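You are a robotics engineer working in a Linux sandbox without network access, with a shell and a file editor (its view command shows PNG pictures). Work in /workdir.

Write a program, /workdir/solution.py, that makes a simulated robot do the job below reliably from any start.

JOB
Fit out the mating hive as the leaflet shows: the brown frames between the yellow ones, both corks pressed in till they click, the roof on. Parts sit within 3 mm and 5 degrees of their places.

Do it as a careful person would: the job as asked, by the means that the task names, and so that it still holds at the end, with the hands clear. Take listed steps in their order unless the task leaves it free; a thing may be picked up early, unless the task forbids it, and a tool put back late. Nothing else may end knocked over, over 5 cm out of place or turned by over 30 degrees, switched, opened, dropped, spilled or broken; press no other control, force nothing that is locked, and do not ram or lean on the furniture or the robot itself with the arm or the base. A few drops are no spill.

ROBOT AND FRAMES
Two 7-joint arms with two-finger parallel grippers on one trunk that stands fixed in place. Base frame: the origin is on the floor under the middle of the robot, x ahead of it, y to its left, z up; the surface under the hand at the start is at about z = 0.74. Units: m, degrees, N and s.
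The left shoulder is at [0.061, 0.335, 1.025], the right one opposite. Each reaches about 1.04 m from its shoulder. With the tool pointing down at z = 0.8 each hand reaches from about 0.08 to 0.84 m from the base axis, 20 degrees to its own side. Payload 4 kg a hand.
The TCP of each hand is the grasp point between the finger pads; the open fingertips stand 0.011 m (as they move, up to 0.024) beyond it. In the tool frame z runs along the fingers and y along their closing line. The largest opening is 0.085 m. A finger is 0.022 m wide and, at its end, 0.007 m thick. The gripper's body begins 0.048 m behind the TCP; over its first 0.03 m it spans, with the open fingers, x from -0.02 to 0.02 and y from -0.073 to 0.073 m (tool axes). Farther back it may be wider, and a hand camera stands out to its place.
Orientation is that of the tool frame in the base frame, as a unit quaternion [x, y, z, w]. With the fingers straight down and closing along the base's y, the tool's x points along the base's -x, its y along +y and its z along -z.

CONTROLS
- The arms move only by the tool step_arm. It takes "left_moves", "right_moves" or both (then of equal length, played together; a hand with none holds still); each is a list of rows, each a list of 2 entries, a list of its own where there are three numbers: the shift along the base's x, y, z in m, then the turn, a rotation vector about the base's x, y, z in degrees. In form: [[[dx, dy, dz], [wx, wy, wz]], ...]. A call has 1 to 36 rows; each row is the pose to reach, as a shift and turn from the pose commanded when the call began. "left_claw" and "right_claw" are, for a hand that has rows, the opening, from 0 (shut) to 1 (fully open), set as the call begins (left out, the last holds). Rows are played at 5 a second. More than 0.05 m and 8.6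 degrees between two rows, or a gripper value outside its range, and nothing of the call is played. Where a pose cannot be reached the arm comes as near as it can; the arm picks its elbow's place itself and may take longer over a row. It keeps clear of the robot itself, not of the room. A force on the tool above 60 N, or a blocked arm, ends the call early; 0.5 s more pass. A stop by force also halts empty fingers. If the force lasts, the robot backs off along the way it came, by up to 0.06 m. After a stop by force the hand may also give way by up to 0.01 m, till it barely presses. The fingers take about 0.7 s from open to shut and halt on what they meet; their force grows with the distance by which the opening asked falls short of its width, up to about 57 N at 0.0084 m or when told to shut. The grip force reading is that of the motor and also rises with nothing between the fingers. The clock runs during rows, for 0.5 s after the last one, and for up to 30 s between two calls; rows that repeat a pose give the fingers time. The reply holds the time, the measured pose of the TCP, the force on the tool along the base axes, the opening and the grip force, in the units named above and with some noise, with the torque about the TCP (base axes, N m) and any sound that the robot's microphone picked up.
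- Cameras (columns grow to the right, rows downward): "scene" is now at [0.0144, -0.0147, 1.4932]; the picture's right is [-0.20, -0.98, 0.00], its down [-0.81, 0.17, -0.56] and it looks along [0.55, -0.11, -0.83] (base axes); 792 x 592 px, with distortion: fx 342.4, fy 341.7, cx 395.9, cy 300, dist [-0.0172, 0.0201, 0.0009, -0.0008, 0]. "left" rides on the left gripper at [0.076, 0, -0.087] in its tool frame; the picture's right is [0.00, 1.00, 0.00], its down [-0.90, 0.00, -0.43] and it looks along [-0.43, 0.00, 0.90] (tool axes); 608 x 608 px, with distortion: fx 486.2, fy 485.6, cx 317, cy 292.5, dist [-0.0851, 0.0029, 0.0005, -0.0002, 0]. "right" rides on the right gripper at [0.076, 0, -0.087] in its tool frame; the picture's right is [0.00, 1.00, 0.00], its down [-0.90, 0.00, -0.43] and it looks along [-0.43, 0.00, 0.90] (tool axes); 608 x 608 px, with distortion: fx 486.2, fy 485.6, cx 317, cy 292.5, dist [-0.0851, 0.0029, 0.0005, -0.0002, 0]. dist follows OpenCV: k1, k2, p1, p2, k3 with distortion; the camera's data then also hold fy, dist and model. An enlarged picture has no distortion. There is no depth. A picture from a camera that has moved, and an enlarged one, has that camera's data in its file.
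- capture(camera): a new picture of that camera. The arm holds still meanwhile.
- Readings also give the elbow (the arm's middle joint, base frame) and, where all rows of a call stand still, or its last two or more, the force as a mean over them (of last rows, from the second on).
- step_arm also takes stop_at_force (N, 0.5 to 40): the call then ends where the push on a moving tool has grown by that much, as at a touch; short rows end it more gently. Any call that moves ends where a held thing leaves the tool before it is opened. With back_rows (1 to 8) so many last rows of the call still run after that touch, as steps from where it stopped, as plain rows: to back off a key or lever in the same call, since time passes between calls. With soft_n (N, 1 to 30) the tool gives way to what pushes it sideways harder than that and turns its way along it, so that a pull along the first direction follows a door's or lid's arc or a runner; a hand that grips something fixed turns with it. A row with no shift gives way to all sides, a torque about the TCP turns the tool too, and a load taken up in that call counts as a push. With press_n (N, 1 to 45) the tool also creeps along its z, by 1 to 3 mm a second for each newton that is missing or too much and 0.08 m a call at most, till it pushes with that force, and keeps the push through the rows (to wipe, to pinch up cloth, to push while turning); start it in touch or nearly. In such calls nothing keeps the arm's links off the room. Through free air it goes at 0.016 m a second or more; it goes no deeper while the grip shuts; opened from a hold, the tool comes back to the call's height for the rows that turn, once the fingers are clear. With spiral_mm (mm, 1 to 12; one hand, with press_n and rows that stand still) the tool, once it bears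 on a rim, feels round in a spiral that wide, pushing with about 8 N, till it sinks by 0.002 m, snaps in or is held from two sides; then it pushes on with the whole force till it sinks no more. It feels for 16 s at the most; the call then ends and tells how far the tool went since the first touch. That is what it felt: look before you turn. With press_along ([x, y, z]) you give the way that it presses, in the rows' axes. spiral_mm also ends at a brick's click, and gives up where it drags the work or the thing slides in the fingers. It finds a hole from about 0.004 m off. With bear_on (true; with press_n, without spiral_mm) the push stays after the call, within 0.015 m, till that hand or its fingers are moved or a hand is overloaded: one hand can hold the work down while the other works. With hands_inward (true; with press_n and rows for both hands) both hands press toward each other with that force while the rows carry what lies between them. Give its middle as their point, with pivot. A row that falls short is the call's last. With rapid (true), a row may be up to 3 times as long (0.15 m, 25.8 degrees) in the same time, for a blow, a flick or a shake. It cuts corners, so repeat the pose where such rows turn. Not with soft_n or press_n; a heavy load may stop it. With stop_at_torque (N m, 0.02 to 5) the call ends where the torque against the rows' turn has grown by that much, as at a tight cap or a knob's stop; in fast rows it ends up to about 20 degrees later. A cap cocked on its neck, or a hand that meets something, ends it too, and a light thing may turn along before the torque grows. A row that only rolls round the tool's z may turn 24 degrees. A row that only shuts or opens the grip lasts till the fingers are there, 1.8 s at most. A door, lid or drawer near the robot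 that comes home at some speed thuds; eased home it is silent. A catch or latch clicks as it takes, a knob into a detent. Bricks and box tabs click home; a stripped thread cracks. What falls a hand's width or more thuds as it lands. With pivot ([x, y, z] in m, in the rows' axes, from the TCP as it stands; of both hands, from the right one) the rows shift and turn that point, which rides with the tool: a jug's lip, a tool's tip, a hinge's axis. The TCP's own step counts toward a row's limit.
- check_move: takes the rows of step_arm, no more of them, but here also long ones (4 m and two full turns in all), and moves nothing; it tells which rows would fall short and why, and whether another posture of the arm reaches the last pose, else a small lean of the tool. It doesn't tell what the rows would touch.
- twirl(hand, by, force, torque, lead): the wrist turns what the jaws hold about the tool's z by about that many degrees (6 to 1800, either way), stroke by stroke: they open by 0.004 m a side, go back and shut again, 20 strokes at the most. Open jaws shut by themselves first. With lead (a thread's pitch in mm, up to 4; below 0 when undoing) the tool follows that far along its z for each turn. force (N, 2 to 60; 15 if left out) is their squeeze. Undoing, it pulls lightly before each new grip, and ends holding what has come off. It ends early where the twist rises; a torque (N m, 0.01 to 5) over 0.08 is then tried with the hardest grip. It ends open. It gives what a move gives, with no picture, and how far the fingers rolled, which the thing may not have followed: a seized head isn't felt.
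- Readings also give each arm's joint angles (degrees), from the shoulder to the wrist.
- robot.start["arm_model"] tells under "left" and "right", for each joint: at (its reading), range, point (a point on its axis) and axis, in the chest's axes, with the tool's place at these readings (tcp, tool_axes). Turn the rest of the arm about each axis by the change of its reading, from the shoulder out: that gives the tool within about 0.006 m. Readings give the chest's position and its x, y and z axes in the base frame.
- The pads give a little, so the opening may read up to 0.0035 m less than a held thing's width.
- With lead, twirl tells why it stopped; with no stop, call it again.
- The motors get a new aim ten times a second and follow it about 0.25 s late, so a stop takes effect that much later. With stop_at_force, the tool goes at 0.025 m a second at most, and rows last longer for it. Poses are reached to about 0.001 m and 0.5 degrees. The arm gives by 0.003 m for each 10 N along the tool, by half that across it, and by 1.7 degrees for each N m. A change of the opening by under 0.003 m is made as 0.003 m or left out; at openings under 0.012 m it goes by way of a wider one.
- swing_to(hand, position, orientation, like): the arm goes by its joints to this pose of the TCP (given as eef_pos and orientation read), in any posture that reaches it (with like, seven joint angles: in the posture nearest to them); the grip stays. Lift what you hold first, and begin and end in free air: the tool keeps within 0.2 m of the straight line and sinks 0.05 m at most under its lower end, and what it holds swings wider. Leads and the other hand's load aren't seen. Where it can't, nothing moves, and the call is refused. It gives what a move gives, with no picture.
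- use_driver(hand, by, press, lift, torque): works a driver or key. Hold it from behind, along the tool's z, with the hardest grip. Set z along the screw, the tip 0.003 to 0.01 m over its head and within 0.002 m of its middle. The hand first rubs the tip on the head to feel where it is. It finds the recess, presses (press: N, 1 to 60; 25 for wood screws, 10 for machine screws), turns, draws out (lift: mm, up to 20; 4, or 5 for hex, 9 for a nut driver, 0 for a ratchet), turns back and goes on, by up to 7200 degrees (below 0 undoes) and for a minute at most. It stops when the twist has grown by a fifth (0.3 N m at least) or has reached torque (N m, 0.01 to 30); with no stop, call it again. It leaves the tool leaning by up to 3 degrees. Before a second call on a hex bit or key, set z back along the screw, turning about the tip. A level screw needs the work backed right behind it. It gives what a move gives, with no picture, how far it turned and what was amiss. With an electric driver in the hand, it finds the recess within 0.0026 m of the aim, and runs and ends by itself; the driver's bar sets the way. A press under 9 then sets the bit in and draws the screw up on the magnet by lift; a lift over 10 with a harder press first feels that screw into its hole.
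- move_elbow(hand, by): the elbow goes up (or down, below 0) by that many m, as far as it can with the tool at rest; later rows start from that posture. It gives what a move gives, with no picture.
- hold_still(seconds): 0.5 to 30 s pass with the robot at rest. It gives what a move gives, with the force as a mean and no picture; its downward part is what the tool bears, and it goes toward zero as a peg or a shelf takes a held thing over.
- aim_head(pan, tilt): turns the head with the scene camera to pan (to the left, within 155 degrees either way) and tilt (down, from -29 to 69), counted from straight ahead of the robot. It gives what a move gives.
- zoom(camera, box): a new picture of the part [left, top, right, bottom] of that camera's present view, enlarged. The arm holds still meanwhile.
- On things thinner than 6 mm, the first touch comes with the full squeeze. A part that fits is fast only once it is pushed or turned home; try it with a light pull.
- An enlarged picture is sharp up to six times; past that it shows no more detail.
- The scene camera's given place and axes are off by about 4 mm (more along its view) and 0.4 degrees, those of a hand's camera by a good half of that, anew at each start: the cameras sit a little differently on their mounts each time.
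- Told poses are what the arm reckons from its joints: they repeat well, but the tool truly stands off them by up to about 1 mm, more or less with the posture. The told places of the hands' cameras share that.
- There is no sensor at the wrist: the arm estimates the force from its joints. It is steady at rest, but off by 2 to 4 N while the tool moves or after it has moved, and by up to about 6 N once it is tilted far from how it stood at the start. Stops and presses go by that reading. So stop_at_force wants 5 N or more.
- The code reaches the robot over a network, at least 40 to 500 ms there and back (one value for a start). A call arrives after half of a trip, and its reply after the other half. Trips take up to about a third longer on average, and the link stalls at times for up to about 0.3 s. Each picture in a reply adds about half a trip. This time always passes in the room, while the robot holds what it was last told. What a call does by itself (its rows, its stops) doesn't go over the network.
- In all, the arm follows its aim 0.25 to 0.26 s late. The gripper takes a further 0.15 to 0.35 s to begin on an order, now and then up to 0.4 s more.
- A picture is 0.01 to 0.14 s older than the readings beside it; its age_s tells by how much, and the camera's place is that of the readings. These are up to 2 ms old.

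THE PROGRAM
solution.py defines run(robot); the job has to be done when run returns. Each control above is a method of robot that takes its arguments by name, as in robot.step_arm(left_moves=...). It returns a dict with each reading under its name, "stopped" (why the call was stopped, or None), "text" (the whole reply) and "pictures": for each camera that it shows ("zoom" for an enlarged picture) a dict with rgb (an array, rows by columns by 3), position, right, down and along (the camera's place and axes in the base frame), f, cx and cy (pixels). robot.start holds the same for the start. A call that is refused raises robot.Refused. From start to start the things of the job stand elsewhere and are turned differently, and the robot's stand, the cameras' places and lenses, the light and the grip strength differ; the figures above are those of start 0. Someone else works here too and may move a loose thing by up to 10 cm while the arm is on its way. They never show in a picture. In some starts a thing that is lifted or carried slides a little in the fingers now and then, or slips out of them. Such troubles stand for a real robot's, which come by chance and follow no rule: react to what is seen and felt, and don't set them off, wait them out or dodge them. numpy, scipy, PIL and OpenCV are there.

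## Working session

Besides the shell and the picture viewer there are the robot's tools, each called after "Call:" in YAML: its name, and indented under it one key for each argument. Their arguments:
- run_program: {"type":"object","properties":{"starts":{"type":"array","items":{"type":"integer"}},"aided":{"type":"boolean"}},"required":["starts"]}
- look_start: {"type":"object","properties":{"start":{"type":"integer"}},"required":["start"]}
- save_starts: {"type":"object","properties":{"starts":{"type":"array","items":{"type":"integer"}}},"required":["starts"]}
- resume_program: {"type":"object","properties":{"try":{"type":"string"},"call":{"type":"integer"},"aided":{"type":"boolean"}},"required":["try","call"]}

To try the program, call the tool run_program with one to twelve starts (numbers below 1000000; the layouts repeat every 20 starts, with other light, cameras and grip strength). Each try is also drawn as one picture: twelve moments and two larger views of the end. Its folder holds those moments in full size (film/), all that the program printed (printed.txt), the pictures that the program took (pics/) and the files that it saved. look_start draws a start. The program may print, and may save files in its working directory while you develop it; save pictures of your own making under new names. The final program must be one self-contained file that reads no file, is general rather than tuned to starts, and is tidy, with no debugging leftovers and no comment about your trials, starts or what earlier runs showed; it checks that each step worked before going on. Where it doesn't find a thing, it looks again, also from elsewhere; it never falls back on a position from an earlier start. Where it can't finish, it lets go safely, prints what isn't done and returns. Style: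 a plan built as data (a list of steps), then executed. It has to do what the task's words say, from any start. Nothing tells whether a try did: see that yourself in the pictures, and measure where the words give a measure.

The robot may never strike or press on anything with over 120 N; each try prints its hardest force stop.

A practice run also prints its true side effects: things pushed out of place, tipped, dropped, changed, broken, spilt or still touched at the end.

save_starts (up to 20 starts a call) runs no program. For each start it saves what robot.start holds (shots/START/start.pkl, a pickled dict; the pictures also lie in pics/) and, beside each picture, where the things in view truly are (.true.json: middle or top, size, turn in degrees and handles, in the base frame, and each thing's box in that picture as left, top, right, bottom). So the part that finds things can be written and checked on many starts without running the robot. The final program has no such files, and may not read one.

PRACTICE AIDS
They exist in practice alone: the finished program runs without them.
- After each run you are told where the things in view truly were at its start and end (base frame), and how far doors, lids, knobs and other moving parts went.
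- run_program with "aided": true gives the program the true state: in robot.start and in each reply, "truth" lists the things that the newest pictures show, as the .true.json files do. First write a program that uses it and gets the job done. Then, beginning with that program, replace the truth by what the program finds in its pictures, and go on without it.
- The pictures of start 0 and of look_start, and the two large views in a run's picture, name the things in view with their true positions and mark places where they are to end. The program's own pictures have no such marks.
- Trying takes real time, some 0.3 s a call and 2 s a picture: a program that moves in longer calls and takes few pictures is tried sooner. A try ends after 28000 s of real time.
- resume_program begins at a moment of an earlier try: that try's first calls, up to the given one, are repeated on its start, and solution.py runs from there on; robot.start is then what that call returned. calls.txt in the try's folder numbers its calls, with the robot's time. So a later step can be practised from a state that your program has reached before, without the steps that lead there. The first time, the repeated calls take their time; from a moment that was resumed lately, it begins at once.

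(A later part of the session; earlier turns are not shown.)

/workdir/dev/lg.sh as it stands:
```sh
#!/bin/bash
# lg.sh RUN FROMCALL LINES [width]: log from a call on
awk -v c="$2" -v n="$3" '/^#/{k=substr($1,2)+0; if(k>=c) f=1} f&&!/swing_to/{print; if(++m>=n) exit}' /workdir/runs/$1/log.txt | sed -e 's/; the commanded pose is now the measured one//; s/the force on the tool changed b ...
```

Call:
run_program:
  starts: [300,301,302,303,304,305,306,307,308,309]
  aided: true

```text
start 300: the program ran to its end; ended at 868 s after 462 calls; force stops 0; side effects: none; picture: runs/029_start300/film.png
truly, at the start (base frame, m): mating hive middle [0.568, -0.096, 0.802], turned -79.0 degrees; foundation frame middle [0.558, 0.212, 0.811], turned -82.0 degrees; comb frame middle [0.545, 0.311, 0.811], turned -82.0 degrees; comb frame middle [0.552, 0.261, 0.811], turned -82.0 degrees; foundation frame middle [0.565, 0.162, 0.811], turned -82.0 degrees; queen grid middle [0.571, 0.121, 0.807], turned -82.0 degrees; syrup feeder middle [0.383, 0.233, 0.79], turned 30.0 degrees; feeder float middle [0.387, -0.024, 0.791], turned 116.0 degrees; entrance gate middle [0.79, 0.121, 0.745], turned 0.0 degrees; crown board middle [0.641, -0.402, 0.752], turned -90.0 degrees; hive roof middle [0.434, -0.433, 0.781], turned -96.0 degrees; feed hole cork middle [0.393, -0.147, 0.751], turned -79.0 degrees; feed hole cork middle [0.328, -0.164, 0.751], turned -86.0 degrees; gate rest middle [0.41, 0.065, 0.753], turned -90.0 degrees; frame holder middle [0.557, 0.221, 0.802], turned -82.0 degrees
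truly, at the end (base frame, m): mating hive middle [0.568, -0.096, 0.802], turned -79.0 degrees; entrance gate middle [0.495, -0.079, 0.783], turned -79.0 degrees; crown board middle [0.583, -0.093, 0.876], turned 101.0 degrees; hive roof middle [0.584, -0.093, 0.895], turned 101.0 degrees; feed hole cork middle [0.568, -0.016, 0.876], turned -57.0 degrees
[462] The hive is fitted out.

start 301: the program ran to its end; ended at 861 s after 451 calls; force stops 0; side effects: none; picture: runs/029_start301/film.png
truly, at the start (base frame, m): mating hive middle [0.454, -0.032, 0.802], turned -83.0 degrees; foundation frame middle [0.564, 0.249, 0.811], turned -86.0 degrees; comb frame middle [0.557, 0.349, 0.811], turned -86.0 degrees; comb frame middle [0.561, 0.299, 0.811], turned -86.0 degrees; foundation frame middle [0.568, 0.199, 0.811], turned -86.0 degrees; queen grid middle [0.571, 0.158, 0.807], turned -86.0 degrees; syrup feeder middle [0.481, 0.492, 0.79], turned -91.0 degrees; feeder float middle [0.343, 0.391, 0.791], turned 136.0 degrees; entrance gate middle [0.375, 0.28, 0.745], turned -69.0 degrees; crown board middle [0.665, -0.368, 0.752], turned 83.0 degrees; hive roof middle [0.377, -0.336, 0.781], turned -102.0 degrees; feed hole cork middle [0.29, 0.012, 0.751], turned -106.0 degrees; feed hole cork middle [0.303, -0.089, 0.751], turned 44.0 degrees; frame holder middle [0.564, 0.259, 0.802], turned -86.0 degrees; gate rest middle [0.36, 0.165, 0.753], turned -90.0 degrees
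truly, at the end (base frame, m): mating hive middle [0.455, -0.032, 0.802], turned -83.0 degrees; entrance gate middle [0.383, -0.01, 0.783], turned -83.0 degrees; crown board middle [0.47, -0.03, 0.876], turned -84.0 degrees; hive roof middle [0.471, -0.031, 0.895], turned -83.0 degrees; feed hole cork middle [0.461, 0.049, 0.876], turned 170.0 degrees; feed hole cork middle [0.479, -0.108, 0.876], turned -19.0 degrees
[419] roof: it lies elsewhere than was thought 
[451] The hive is fitted out.

start 302: the program ran to its end; ended at 922 s after 504 calls; force stops 0; side effects: none; picture: runs/029_start302/film.png
truly, at the start (base frame, m): mating hive middle [0.612, 0.02, 0.802], turned -100.0 degrees; foundation frame middle [0.685, 0.354, 0.811], turned -96.0 degrees; comb frame middle [0.695, 0.454, 0.811], turned -96.0 degrees; comb frame middle [0.69, 0.404, 0.811], turned -96.0 degrees; foundation frame middle [0.68, 0.304, 0.811], turned -96.0 degrees; queen grid middle [0.676, 0.263, 0.807], turned -96.0 degrees; syrup feeder middle [0.52, 0.361, 0.79], turned -112.0 degrees; feeder float middle [0.409, 0.355, 0.791], turned -121.0 degrees; entrance gate middle [0.426, 0.122, 0.745], turned -67.0 degrees; crown board middle [0.692, -0.302, 0.752], turned 81.0 degrees; hive roof middle [0.472, -0.299, 0.781], turned -96.0 degrees; feed hole cork middle [0.447, 0.025, 0.751], turned -58.0 degrees; feed hole cork middle [0.448, -0.102, 0.751], turned -84.0 degrees; gate rest middle [0.46, 0.215, 0.753], turned -90.0 degrees; frame holder middle [0.686, 0.364, 0.802], turned -96.0 degrees
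truly, at the end (base frame, m): mating hive middle [0.612, 0.021, 0.802], turned -100.0 degrees; entrance gate middle [0.55, 0.062, 0.783], turned -100.0 degrees; crown board middle [0.628, 0.019, 0.876], turned 80.0 degrees; hive roof middle [0.628, 0.018, 0.895], turned -100.0 degrees; feed hole cork middle [0.615, -0.059, 0.876], turned -50.0 degrees; feed hole cork middle [0.642, 0.097, 0.876], turned -65.0 degrees
[293] crown board: the crown board is not where it was 
[504] The hive is fitted out.

start 303: the program ran to its end; ended at 1254 s after 535 calls; force stops 0; side effects: none; picture: runs/029_start303/film.png
truly, at the start (base frame, m): mating hive middle [0.451, -0.072, 0.802], turned -91.0 degrees; foundation frame middle [0.593, 0.232, 0.811], turned -87.0 degrees; comb frame middle [0.587, 0.332, 0.811], turned -87.0 degrees; comb frame middle [0.59, 0.282, 0.811], turned -87.0 degrees; foundation frame middle [0.596, 0.182, 0.811], turned -87.0 degrees; queen grid middle [0.599, 0.14, 0.807], turned -87.0 degrees; syrup feeder middle [0.327, 0.403, 0.79], turned 151.0 degrees; feeder float middle [0.359, 0.244, 0.791], turned 109.0 degrees; entrance gate middle [0.296, -0.014, 0.745], turned 148.0 degrees; crown board middle [0.712, -0.339, 0.752], turned -180.0 degrees; hive roof middle [0.36, -0.377, 0.781], turned -90.0 degrees; feed hole cork middle [0.276, -0.085, 0.751], turned -83.0 degrees; feed hole cork middle [0.301, -0.185, 0.751], turned -121.0 degrees; frame holder middle [0.593, 0.242, 0.802], turned -87.0 degrees; gate rest middle [0.36, 0.115, 0.753], turned -90.0 degrees
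truly, at the end (base frame, m): mating hive middle [0.451, -0.072, 0.802], turned -91.0 degrees; entrance gate middle [0.383, -0.041, 0.783], turned -91.0 degrees; crown board middle [0.467, -0.073, 0.876], turned 88.0 degrees; hive roof middle [0.467, -0.073, 0.895], turned 88.0 degrees; feed hole cork middle [0.465, -0.151, 0.876], turned 102.0 degrees
[386] second cork: the crown board has shifted 
[399] crown board: it lies elsewhere than was thought 
[447] second cork: the second cork is not where it was 
[535] The hive is fitted out.

start 304: the program ran to its end; ended at 1387 s after 651 calls; force stops 0; side effects: none; picture: runs/029_start304/film.png
truly, at the start (base frame, m): mating hive middle [0.516, 0.011, 0.802], turned -92.0 degrees; foundation frame middle [0.624, 0.28, 0.811], turned -105.0 degrees; comb frame middle [0.649, 0.377, 0.811], turned -105.0 degrees; comb frame middle [0.637, 0.329, 0.811], turned -105.0 degrees; foundation frame middle [0.611, 0.232, 0.811], turned -105.0 degrees; queen grid middle [0.601, 0.192, 0.807], turned -105.0 degrees; syrup feeder middle [0.408, 0.302, 0.79], turned -9.0 degrees; feeder float middle [0.375, 0.404, 0.791], turned -83.0 degrees; entrance gate middle [0.343, 0.069, 0.745], turned -99.0 degrees; crown board middle [0.6, -0.387, 0.752], turned -90.0 degrees; hive roof middle [0.401, -0.297, 0.781], turned -98.0 degrees; feed hole cork middle [0.342, -0.027, 0.751], turned 35.0 degrees; feed hole cork middle [0.341, -0.107, 0.751], turned 119.0 degrees; frame holder middle [0.626, 0.29, 0.802], turned -105.0 degrees; gate rest middle [0.36, 0.165, 0.753], turned -90.0 degrees
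truly, at the end (base frame, m): mating hive middle [0.516, 0.011, 0.802], turned -92.0 degrees; entrance gate middle [0.449, 0.042, 0.783], turned -92.0 degrees; hive roof middle [0.533, 0.01, 0.895], turned -91.0 degrees
[406] second cork: it lies elsewhere than was thought 
[470] crown board: it lies elsewhere than was thought 
[556] roof: it does not go in 
[561] roof: the crown board is not where it was 
[651] The hive is fitted out.

start 305: the program ran to its end; ended at 1196 s after 534 calls; force stops 0; side effects: none; picture: runs/029_start305/film.png
truly, at the start (base frame, m): mating hive middle [0.557, 0.032, 0.802], turned -98.0 degrees; foundation frame middle [0.585, 0.351, 0.811], turned -90.0 degrees; comb frame middle [0.585, 0.451, 0.811], turned -90.0 degrees; comb frame middle [0.585, 0.401, 0.811], turned -90.0 degrees; foundation frame middle [0.585, 0.301, 0.811], turned -90.0 degrees; queen grid middle [0.585, 0.259, 0.807], turned -90.0 degrees; syrup feeder middle [0.42, 0.408, 0.79], turned 97.0 degrees; feeder float middle [0.713, 0.208, 0.791], turned 166.0 degrees; entrance gate middle [0.31, 0.216, 0.745], turned -146.0 degrees; crown board middle [0.639, -0.245, 0.752], turned 72.0 degrees; hive roof middle [0.42, -0.305, 0.781], turned -89.0 degrees; feed hole cork middle [0.339, 0.107, 0.751], turned -113.0 degrees; feed hole cork middle [0.408, 0.029, 0.751], turned -128.0 degrees; gate rest middle [0.41, 0.215, 0.753], turned -90.0 degrees; frame holder middle [0.585, 0.361, 0.802], turned -90.0 degrees
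truly, at the end (base frame, m): mating hive middle [0.558, 0.032, 0.802], turned -98.0 degrees; syrup feeder middle [0.563, -0.048, 0.802], turned -98.0 degrees; feeder float middle [0.563, -0.048, 0.807], turned 82.0 degrees; entrance gate middle [0.494, 0.071, 0.783], turned -98.0 degrees; crown board middle [0.573, 0.029, 0.876], turned -98.0 degrees; hive roof middle [0.574, 0.03, 0.895], turned 82.0 degrees; feed hole cork middle [0.562, -0.049, 0.876], turned -111.0 degrees; feed hole cork middle [0.585, 0.107, 0.876], turned -27.0 degrees
[212] first brown frame: the left hand was stopped on its way up ( slip
[534] The hive is fitted out.

start 306: the program ran to its end; ended at 922 s after 449 calls; force stops 0; side effects: none; picture: runs/029_start306/film.png
truly, at the start (base frame, m): mating hive middle [0.482, -0.115, 0.802], turned -92.0 degrees; foundation frame middle [0.601, 0.194, 0.811], turned -117.0 degrees; comb frame middle [0.646, 0.283, 0.811], turned -117.0 degrees; comb frame middle [0.623, 0.238, 0.811], turned -117.0 degrees; foundation frame middle [0.578, 0.149, 0.811], turned -117.0 degrees; queen grid middle [0.559, 0.112, 0.807], turned -117.0 degrees; syrup feeder middle [0.402, 0.257, 0.79], turned 176.0 degrees; feeder float middle [0.308, -0.024, 0.791], turned 124.0 degrees; entrance gate middle [0.329, 0.158, 0.745], turned -81.0 degrees; crown board middle [0.731, -0.439, 0.752], turned 2.0 degrees; hive roof middle [0.403, -0.413, 0.781], turned -78.0 degrees; feed hole cork middle [0.327, -0.155, 0.751], turned -113.0 degrees; feed hole cork middle [0.322, -0.215, 0.751], turned 134.0 degrees; gate rest middle [0.36, 0.065, 0.753], turned -90.0 degrees; frame holder middle [0.605, 0.203, 0.802], turned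 -117.0 degrees
truly, at the end (base frame, m): mating hive middle [0.482, -0.114, 0.802], turned -92.0 degrees; entrance gate middle [0.415, -0.082, 0.783], turned -92.0 degrees; crown board middle [0.5, -0.116, 0.876], turned 88.0 degrees; hive roof middle [0.499, -0.115, 0.895], turned 88.0 degrees; feed hole cork middle [0.497, -0.195, 0.876], turned 95.0 degrees; feed hole cork middle [0.502, -0.037, 0.876], turned -57.0 degrees
[449] The hive is fitted out.

start 307: the program ran to its end; ended at 1160 s after 471 calls; force stops 0; side effects: none; picture: runs/029_start307/film.png
truly, at the start (base frame, m): mating hive middle [0.506, -0.144, 0.802], turned -89.0 degrees; foundation frame middle [0.621, 0.143, 0.811], turned -80.0 degrees; comb frame middle [0.604, 0.242, 0.811], turned -80.0 degrees; comb frame middle [0.612, 0.193, 0.811], turned -80.0 degrees; foundation frame middle [0.629, 0.094, 0.811], turned -80.0 degrees; queen grid middle [0.636, 0.053, 0.807], turned -80.0 degrees; syrup feeder middle [0.462, 0.222, 0.79], turned 18.0 degrees; feeder float middle [0.302, 0.188, 0.791], turned 113.0 degrees; entrance gate middle [0.337, 0.302, 0.745], turned 134.0 degrees; crown board middle [0.667, -0.476, 0.752], turned -72.0 degrees; hive roof middle [0.36, -0.441, 0.781], turned -90.0 degrees; feed hole cork middle [0.367, -0.05, 0.751], turned -65.0 degrees; feed hole cork middle [0.365, -0.169, 0.751], turned -86.0 degrees; gate rest middle [0.36, 0.065, 0.753], turned -90.0 degrees; frame holder middle [0.619, 0.153, 0.802], turned -80.0 degrees
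truly, at the end (base frame, m): mating hive middle [0.507, -0.145, 0.802], turned -89.0 degrees; foundation frame middle [0.627, 0.109, 0.811], turned -80.0 degrees; comb frame middle [0.61, 0.206, 0.811], turned -80.0 degrees; comb frame middle [0.618, 0.158, 0.811], turned -80.0 degrees; foundation frame middle [0.451, 0.065, 0.799], turned 178.0 degrees; queen grid middle [0.524, -0.191, 0.807], turned -89.0 degrees; syrup feeder middle [0.524, -0.222, 0.802], turned -89.0 degrees; feeder float middle [0.523, -0.221, 0.807], turned 91.0 degrees; entrance gate middle [0.438, -0.115, 0.783], turned -89.0 degrees; crown board middle [0.667, -0.476, 0.752], turned -72.0 degrees; hive roof middle [0.36, -0.441, 0.781], turned -90.0 degrees; feed hole cork middle [0.367, -0.05, 0.751], turned -65.0 degrees; feed hole cork middle [0.365, -0.169, 0.751], turned -86.0 degrees
[119] queen grid: the fingers did not close on it 
[135] queen grid: the fingers did not close on it 
[151] queen grid: the fingers did not close on it 
[167] queen grid: the fingers did not close on it 
[284] first brown frame: the first brown frame is not where it was 
[338] first brown frame: it lies elsewhere than was thought 
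[363] first brown frame: the fingers did not close on it 
[388] first brown frame: it cannot be made out between the fingers 
[393] first brown frame: it cannot be made out between the fingers 
[397] first brown frame: it cannot be made out between the fingers 
[401] first brown frame: it cannot be made out between the fingers 
[406] first brown frame: it cannot be made out between the fingers 
[412] first brown frame: it cannot be made out between the fingers 
[417] first brown frame: it cannot be made out between the fingers 
[422] first brown frame: it cannot be made out between the fingers 
[427] first brown frame: it cannot be made out between the fingers 
[431] first brown frame: it cannot be made out between the fingers 
[435] first brown frame: it cannot be made out between the fingers 
[439] first brown frame: it cannot be made out between the fingers 
[444] first brown frame: it cannot be made out between the fingers 
[449] first brown frame: it cannot be made out between the fingers 
[454] first brown frame: it cannot be made out between the fingers 
[459] first brown frame: it cannot be made out between the fingers 
[464] first brown frame: it cannot be made out between the fingers 
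[469] first brown frame: it slipped out of the fingers 
[471] Not done: first brown frame, second brown frame, first yello

start 308: the program ran to its end; ended at 936 s after 455 calls; force stops 0; side effects: none; picture: runs/029_start308/film.png
truly, at the start (base frame, m): mating hive middle [0.511, -0.135, 0.802], turned -78.0 degrees; foundation frame middle [0.57, 0.157, 0.811], turned -84.0 degrees; comb frame middle [0.56, 0.257, 0.811], turned -84.0 degrees; comb frame middle [0.565, 0.207, 0.811], turned -84.0 degrees; foundation frame middle [0.575, 0.107, 0.811], turned -84.0 degrees; queen grid middle [0.579, 0.066, 0.807], turned -84.0 degrees; syrup feeder middle [0.562, 0.349, 0.79], turned 85.0 degrees; feeder float middle [0.372, 0.39, 0.791], turned -172.0 degrees; entrance gate middle [0.423, 0.249, 0.745], turned -106.0 degrees; crown board middle [0.617, -0.484, 0.752], turned 81.0 degrees; hive roof middle [0.366, -0.465, 0.781], turned 86.0 degrees; feed hole cork middle [0.314, -0.165, 0.751], turned -179.0 degrees; feed hole cork middle [0.34, -0.248, 0.751], turned 20.0 degrees; frame holder middle [0.569, 0.167, 0.802], turned -84.0 degrees; gate rest middle [0.36, 0.065, 0.753], turned -90.0 degrees; leaflet middle [0.835, -0.139, 0.873], turned -92.0 degrees
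truly, at the end (base frame, m): mating hive middle [0.511, -0.135, 0.802], turned -78.0 degrees; entrance gate middle [0.438, -0.119, 0.783], turned -78.0 degrees; crown board middle [0.526, -0.131, 0.876], turned -78.0 degrees; hive roof middle [0.527, -0.131, 0.895], turned -78.0 degrees; feed hole cork middle [0.509, -0.054, 0.876], turned -37.0 degrees
[455] The hive is fitted out.

start 309: the program ran to its end; ended at 1064 s after 445 calls; force stops 0; side effects: none; picture: runs/029_start309/film.png
truly, at the start (base frame, m): mating hive middle [0.538, -0.049, 0.802], turned -87.0 degrees; foundation frame middle [0.516, 0.211, 0.811], turned -86.0 degrees; comb frame middle [0.509, 0.311, 0.811], turned -86.0 degrees; comb frame middle [0.512, 0.261, 0.811], turned -86.0 degrees; foundation frame middle [0.519, 0.161, 0.811], turned -86.0 degrees; queen grid middle [0.522, 0.12, 0.807], turned -86.0 degrees; syrup feeder middle [0.346, 0.23, 0.79], turned -32.0 degrees; feeder float middle [0.26, 0.262, 0.791], turned 180.0 degrees; entrance gate middle [0.272, 0.118, 0.745], turned 38.0 degrees; crown board middle [0.606, -0.402, 0.752], turned -105.0 degrees; hive roof middle [0.353, -0.343, 0.781], turned -89.0 degrees; feed hole cork middle [0.395, -0.012, 0.751], turned -85.0 degrees; feed hole cork middle [0.41, -0.111, 0.751], turned -173.0 degrees; frame holder middle [0.515, 0.221, 0.802], turned -86.0 degrees; gate rest middle [0.36, 0.115, 0.753], turned -90.0 degrees
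truly, at the end (base frame, m): mating hive middle [0.538, -0.048, 0.802], turned -87.0 degrees; entrance gate middle [0.468, -0.022, 0.783], turned -87.0 degrees; crown board middle [0.554, -0.046, 0.876], turned 93.0 degrees; hive roof middle [0.554, -0.048, 0.895], turned -87.0 degrees; feed hole cork middle [0.558, -0.125, 0.876], turned -131.0 degrees; feed hole cork middle [0.55, 0.033, 0.876], turned -101.0 degrees
[445] The hive is fitted out.
```

```bash
cd /workdir && ls runs | tail -12 && dev/lg.sh 029_start307 100 70 200
```

```text
027_start123
028_start123
029_start300
029_start301
029_start302
029_start303
029_start304
029_start305
029_start306
029_start307
029_start308
029_start309
#100 t192 L n1 d(0.0,0.0,0.0) claw=0.21 at(429,-115,822) err(0.5,0.2,-0.7) 0.2deg F(1,1,0) gap17.7
#101 t194 L n9 d(0.0,0.0,80.0)  at(429,-115,903) err(0.5,0.8,0.3) 0.1deg F(1,1,1) gap17.7
   fit37 tol1.5 hive 0.68 mv0.4/0.1 e(-0.3,-0.7,0.0)/-0.4 | entrance gate 0.45 mv1.0/2.1 e(-0.2,-0.5,-0.4)/-0.4
   fit38 tol4 hive 0.68 mv0.4/0.1 e(-0.3,-0.7,0.0)/-0.4 | entrance gate 0.43 mv1.6/0.6 e(-0.9,-0.6,-0.5)/-0.5
===== done entrance gate True miss 1.4 mm 2.1 deg
===== queen grid cpu 30
  > take queen grid left cost 1.1 (0, 0, 104) tilt 20 strain 0.7 crowd 0.0 drop 0 swivel 0
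#105 t202 L n28 d(-148.8,665.4,217.0)  at(280,550,1119) err(-0.4,-0.1,-0.7) 0.4deg F(1,3,-0) gap17.7 j(-20,-1,25,94,0,87,25)
#109 t207 L n1 d(0.0,0.0,0.0) claw=0.26 at(280,549,1120) err(0.1,0.0,0.0) 0.6deg F(-1,1,1) gap21.7
#110 t213 L n27 d(305.2,-269.4,-114.7)  at(586,280,1005) err(0.6,0.5,-1.0) 0.3deg F(-0,1,0) gap21.7 j(6,20,-6,94,13,48,153)
   fit39 tol1.5 frame holder 0.41 mv1.3/0.2 e(-4.8,29.5,-0.1)/-0.4 | queen grid 0.14 mv1.8/0.3 e(-38.8,229.4,-0.0)/-0.4
   fit40 tol4 frame holder 0.35 mv3.7/0.2 e(-4.4,27.0,-0.1)/-0.4 | queen grid 0.33 mv5.0/1.5 e(-38.3,226.1,-0.0)/-2.0
   search41 on_table frame holder 0.14 (695,210,802) yaw -2 up(-0.00,-0.00,1.00) e(75.8,56.9,0.0)/77.8 1.2s
#113 t223 L n35 d(-0.4,-5.6,-113.0) force=8.0 at(585,275,892) err(0.2,0.7,-0.4) 0.3deg F(1,1,0) gap21.7 j(9,28,-2,105,18,30,147)
   fit42 tol1.5 frame holder 0.28 mv0.9/0.2 e(-4.0,26.2,0.1)/-0.5 | queen grid 0.30 mv1.1/1.3 e(-37.9,225.1,-0.1)/-2.1
   fit43 tol4 frame holder 0.26 mv1.0/0.1 e(-4.0,26.1,0.1)/-0.5 | queen grid 0.31 mv1.1/1.1 e(-38.0,225.1,-0.5)/-1.9
   search44 on_table frame holder 0.20 (606,274,802) yaw -82 up(0.00,-0.00,1.00) e(-13.2,121.2,0.2)/-1.6 2.3s
#116 t231 L n16 d(8.3,2.1,-23.4) force=8.0 at(593,277,869) err(-0.0,-0.0,-0.4) 0.3deg F(1,2,0) gap21.7
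#117 t233 L n1 d(0.0,0.0,0.0) claw=0.0 at(593,277,869) err(-0.1,-0.0,-0.3) 0.2deg F(1,2,0) gap0.0
#118 t234 L n1 d(0.0,0.0,0.0) claw=0.26 at(593,277,869) err(-0.1,-0.0,-0.3) 0.2deg F(1,2,0) gap22.0
#119 t235 L n3 d(-8.6,-1.5,23.6)  at(584,276,893) err(0.1,0.3,0.7) 0.3deg F(-0,1,-0) gap22.0
PRINT queen grid: the fingers did not close on it
#120 t236 L n2 d(0.0,0.0,23.2)  at(584,275,916) err(0.1,-0.0,-0.3) 0.2deg F(1,2,-2) gap22.0
===== queen grid cpu 34
  > take queen grid left cost 2.3 (0, 0, 104) tilt 20 strain 1.6 crowd 0.1 drop 0 swivel 0
#121 t242 L n27 d(-304.4,274.7,204.2)  at(280,550,1120) err(-0.1,0.4,0.0) 0.4deg F(-0,2,0) gap22.0 j(-24,-1,21,94,0,87,24)
#125 t246 L n1 d(0.0,0.0,0.0) claw=0.26 at(280,550,1120) err(0.0,0.0,0.0) 0.0deg F(-0,2,0) gap22.0
#126 t250 L n13 d(304.6,-275.1,-114.2)  at(585,275,1006) err(0.2,-0.1,-0.5) 0.3deg F(0,2,0) gap22.0 j(9,19,-1,95,10,47,-23)
   fit45 tol1.5 frame holder 0.40 mv0.4/0.1 e(-4.0,27.1,-0.0)/-0.3 | queen grid 0.30 mv0.6/0.7 e(-37.6,224.5,-0.1)/-1.4
   fit46 tol4 frame holder 0.40 mv0.4/0.1 e(-4.0,27.1,-0.0)/-0.3 | queen grid 0.30 mv0.6/0.8 e(-37.6,224.5,-0.0)/-1.4
   search47 on_table frame holder 0.37 (622,204,802) yaw -80 up(-0.00,-0.00,1.00) e(2.8,51.4,-0.0)/-0.5 1.1s
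#129 t261 L n35 d(0.3,-1.2,-113.4) force=8.0 at(585,273,893) err(0.5,-0.7,0.1) 0.5deg F(0,2,-1) gap22.0 j(11,28,2,106,13,28,-28)
   fit48 tol1.5 frame holder 0.32 mv1.4/0.1 e(-3.7,25.8,0.1)/-0.2 | queen grid 0.35 mv0.8/1.5 e(-38.0,224.0,0.4)/0.0
   fit49 tol4 frame holder 0.34 mv1.1/0.0 e(-4.2,28.1,0.1)/-0.3 | queen grid 0.36 mv0.7/1.5 e(-38.0,224.8,0.5)/0.0
   search50 on_table frame holder 0.18 (606,255,802) yaw -89 up(-0.00,-0.00,1.00) e(-13.0,101.9,0.1)/-8.6 1.6s
#132 t268 L n17 d(8.1,1.6,-23.0) force=8.0 at(593,276,870) err(0.3,0.4,-0.0) 0.4deg F(1,1,2) gap22.0
#133 t270 L n1 d(0.0,0.0,0.0) claw=0.0 at(593,275,870) err(0.0,-0.2,0.2) 0.3deg F(1,2,-0) gap0.0
#134 t271 L n1 d(0.0,0.0,0.0) claw=0.26 at(593,275,870) err(0.0,-0.2,0.1) 0.3deg F(1,2,-0) gap22.0
#135 t272 L n3 d(-8.6,-2.0,23.4)  at(585,273,894) err(0.1,-0.6,0.6) 0.4deg F(1,1,-2) gap22.0
PRINT queen grid: the fingers did not close on it
#136 t273 L n2 d(0.0,0.0,23.0)  at(585,273,916) err(0.4,-0.4,-0.3) 0.4deg F(1,1,-1) gap22.0
===== queen grid cpu 37
  > take queen grid left cost 3.8 (0, 0, 104) tilt 21 strain 3.1 crowd 0.3 drop 0 swivel 0
#137 t277 L n14 d(-304.6,276.7,204.0)  at(280,549,1120) err(-0.5,-0.8,0.0) 0.4deg F(1,1,-2) gap22.0 j(-25,-1,20,94,0,87,25)
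#141 t281 L n1 d(0.0,0.0,0.0) claw=0.26 at(280,550,1120) err(-0.1,0.0,0.0) 0.0deg F(1,0,-2) gap22.0
#142 t287 L n27 d(303.9,-276.7,-113.8)  at(584,273,1006) err(-0.0,-0.7,0.4) 0.2deg F(0,0,-2) gap22.0 j(4,20,-9,94,16,49,149)
   fit51 tol1.5 frame holder 0.40 mv1.0/0.1 e(-4.6,29.0,-0.0)/-0.4 | queen grid 0.35 mv0.6/0.9 e(-38.0,224.3,0.3)/-0.7
   fit52 tol4 frame holder 0.38 mv1.7/0.1 e(-4.2,26.5,-0.0)/-0.4 | queen grid 0.35 mv1.3/0.8 e(-37.9,223.5,0.3)/-0.7
   search53 on_table frame holder 0.16 (692,208,802) yaw 7 up(0.00,-0.00,1.00) e(73.5,55.3,0.1)/87.0 1.2s
#145 t297 L n35 d(0.0,-1.1,-113.3) force=8.0 at(584,272,893) err(-0.3,-0.3,-0.0) 0.4deg F(0,1,-1) gap22.0 j(7,28,-6,105,23,30,140)
   fit54 tol1.5 frame holder 0.32 mv2.2/0.7 e(-4.7,26.8,0.3)/-1.0 | queen grid 0.28 mv0.6/0.3 e(-37.6,224.0,0.5)/-0.8
   fit55 tol4 frame holder 0.29 mv3.3/0.3 e(-4.2,25.7,0.2)/-0.7 | queen grid 0.26 mv3.2/2.0 e(-37.4,221.1,0.5)/0.5
   search56 on_table frame holder 0.13 (636,281,802) yaw 100 up(-0.00,-0.00,1.00) e(17.5,127.7,0.3)/0.5 2.2s
#148 t305 L n16 d(8.9,2.2,-23.2) force=8.0 at(593,275,869) err(-0.6,0.3,-0.2) 0.1deg F(0,2,-1) gap22.0
#149 t306 L n1 d(0.0,0.0,0.0) claw=0.0 at(593,274,870) err(-0.7,-0.5,0.2) 0.1deg F(-1,2,-1) gap0.0
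#150 t308 L n1 d(0.0,0.0,0.0) claw=0.26 at(593,274,870) err(-0.5,-0.4,0.2) 0.1deg F(-1,2,-2) gap22.0
#151 t309 L n3 d(-8.2,-1.9,23.4)  at(585,272,893) err(-0.0,0.2,0.5) 0.1deg F(1,1,-0) gap22.0
PRINT queen grid: the fingers did not close on it
#152 t310 L n2 d(0.0,0.0,23.1)  at(585,272,917) err(0.3,-0.3,0.9) 0.1deg F(-0,1,-0) gap22.0
===== queen grid cpu 41
  > take queen grid left cost 1.7 (0, 0, 104) tilt 21 strain 4.0 crowd 0.6 drop 0 swivel 0
#153 t317 L n27 d(-304.9,277.7,203.6)  at(280,550,1121) err(-0.3,-0.2,0.6) 0.3deg F(1,2,-0) gap22.0 j(-27,-1,18,94,0,87,25)
#157 t320 L n1 d(0.0,0.0,0.0) claw=0.26 at(280,550,1120) err(0.0,0.0,0.0) 0.0deg F(-1,1,1) gap22.0
#158 t324 L n13 d(305.1,-277.6,-114.0)  at(585,272,1006) err(0.2,-0.0,0.2) 0.4deg F(-2,2,-1) gap22.0 j(7,19,-5,95,14,48,-28)
   fit57 tol1.5 frame holder 0.40 mv0.5/0.1 e(-4.7,29.5,0.0)/-0.3 | queen grid 0.31 mv0.5/0.7 e(-38.0,225.1,0.6)/-0.0
   fit58 tol4 frame holder 0.39 mv1.7/0.1 e(-4.3,27.3,0.1)/-0.2 | queen grid 0.29 mv1.1/0.5 e(-37.7,223.9,0.7)/-1.0
   search59 on_table frame holder 0.32 (602,221,802) yaw -80 up(-0.00,-0.00,1.00) e(-17.0,67.8,-0.1)/-0.5 1.1s
#161 t334 L n35 d(-0.5,-0.2,-113.0) force=8.0 at(584,272,893) err(0.1,0.3,0.4) 0.2deg F(1,1,-0) gap22.0 j(11,28,-0,105,19,29,-36)
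   fit60 tol1.5 frame holder 0.26 mv0.2/0.1 e(-4.8,29.4,0.1)/-0.4 | queen grid 0.33 mv0.7/0.2 e(-38.6,225.1,1.1)/0.0
   fit61 tol4 frame holder 0.26 mv0.2/0.1 e(-4.8,29.3,0.1)/-0.4 | queen grid 0.33 mv1.0/0.2 e(-38.8,225.1,1.2)/0.0
```

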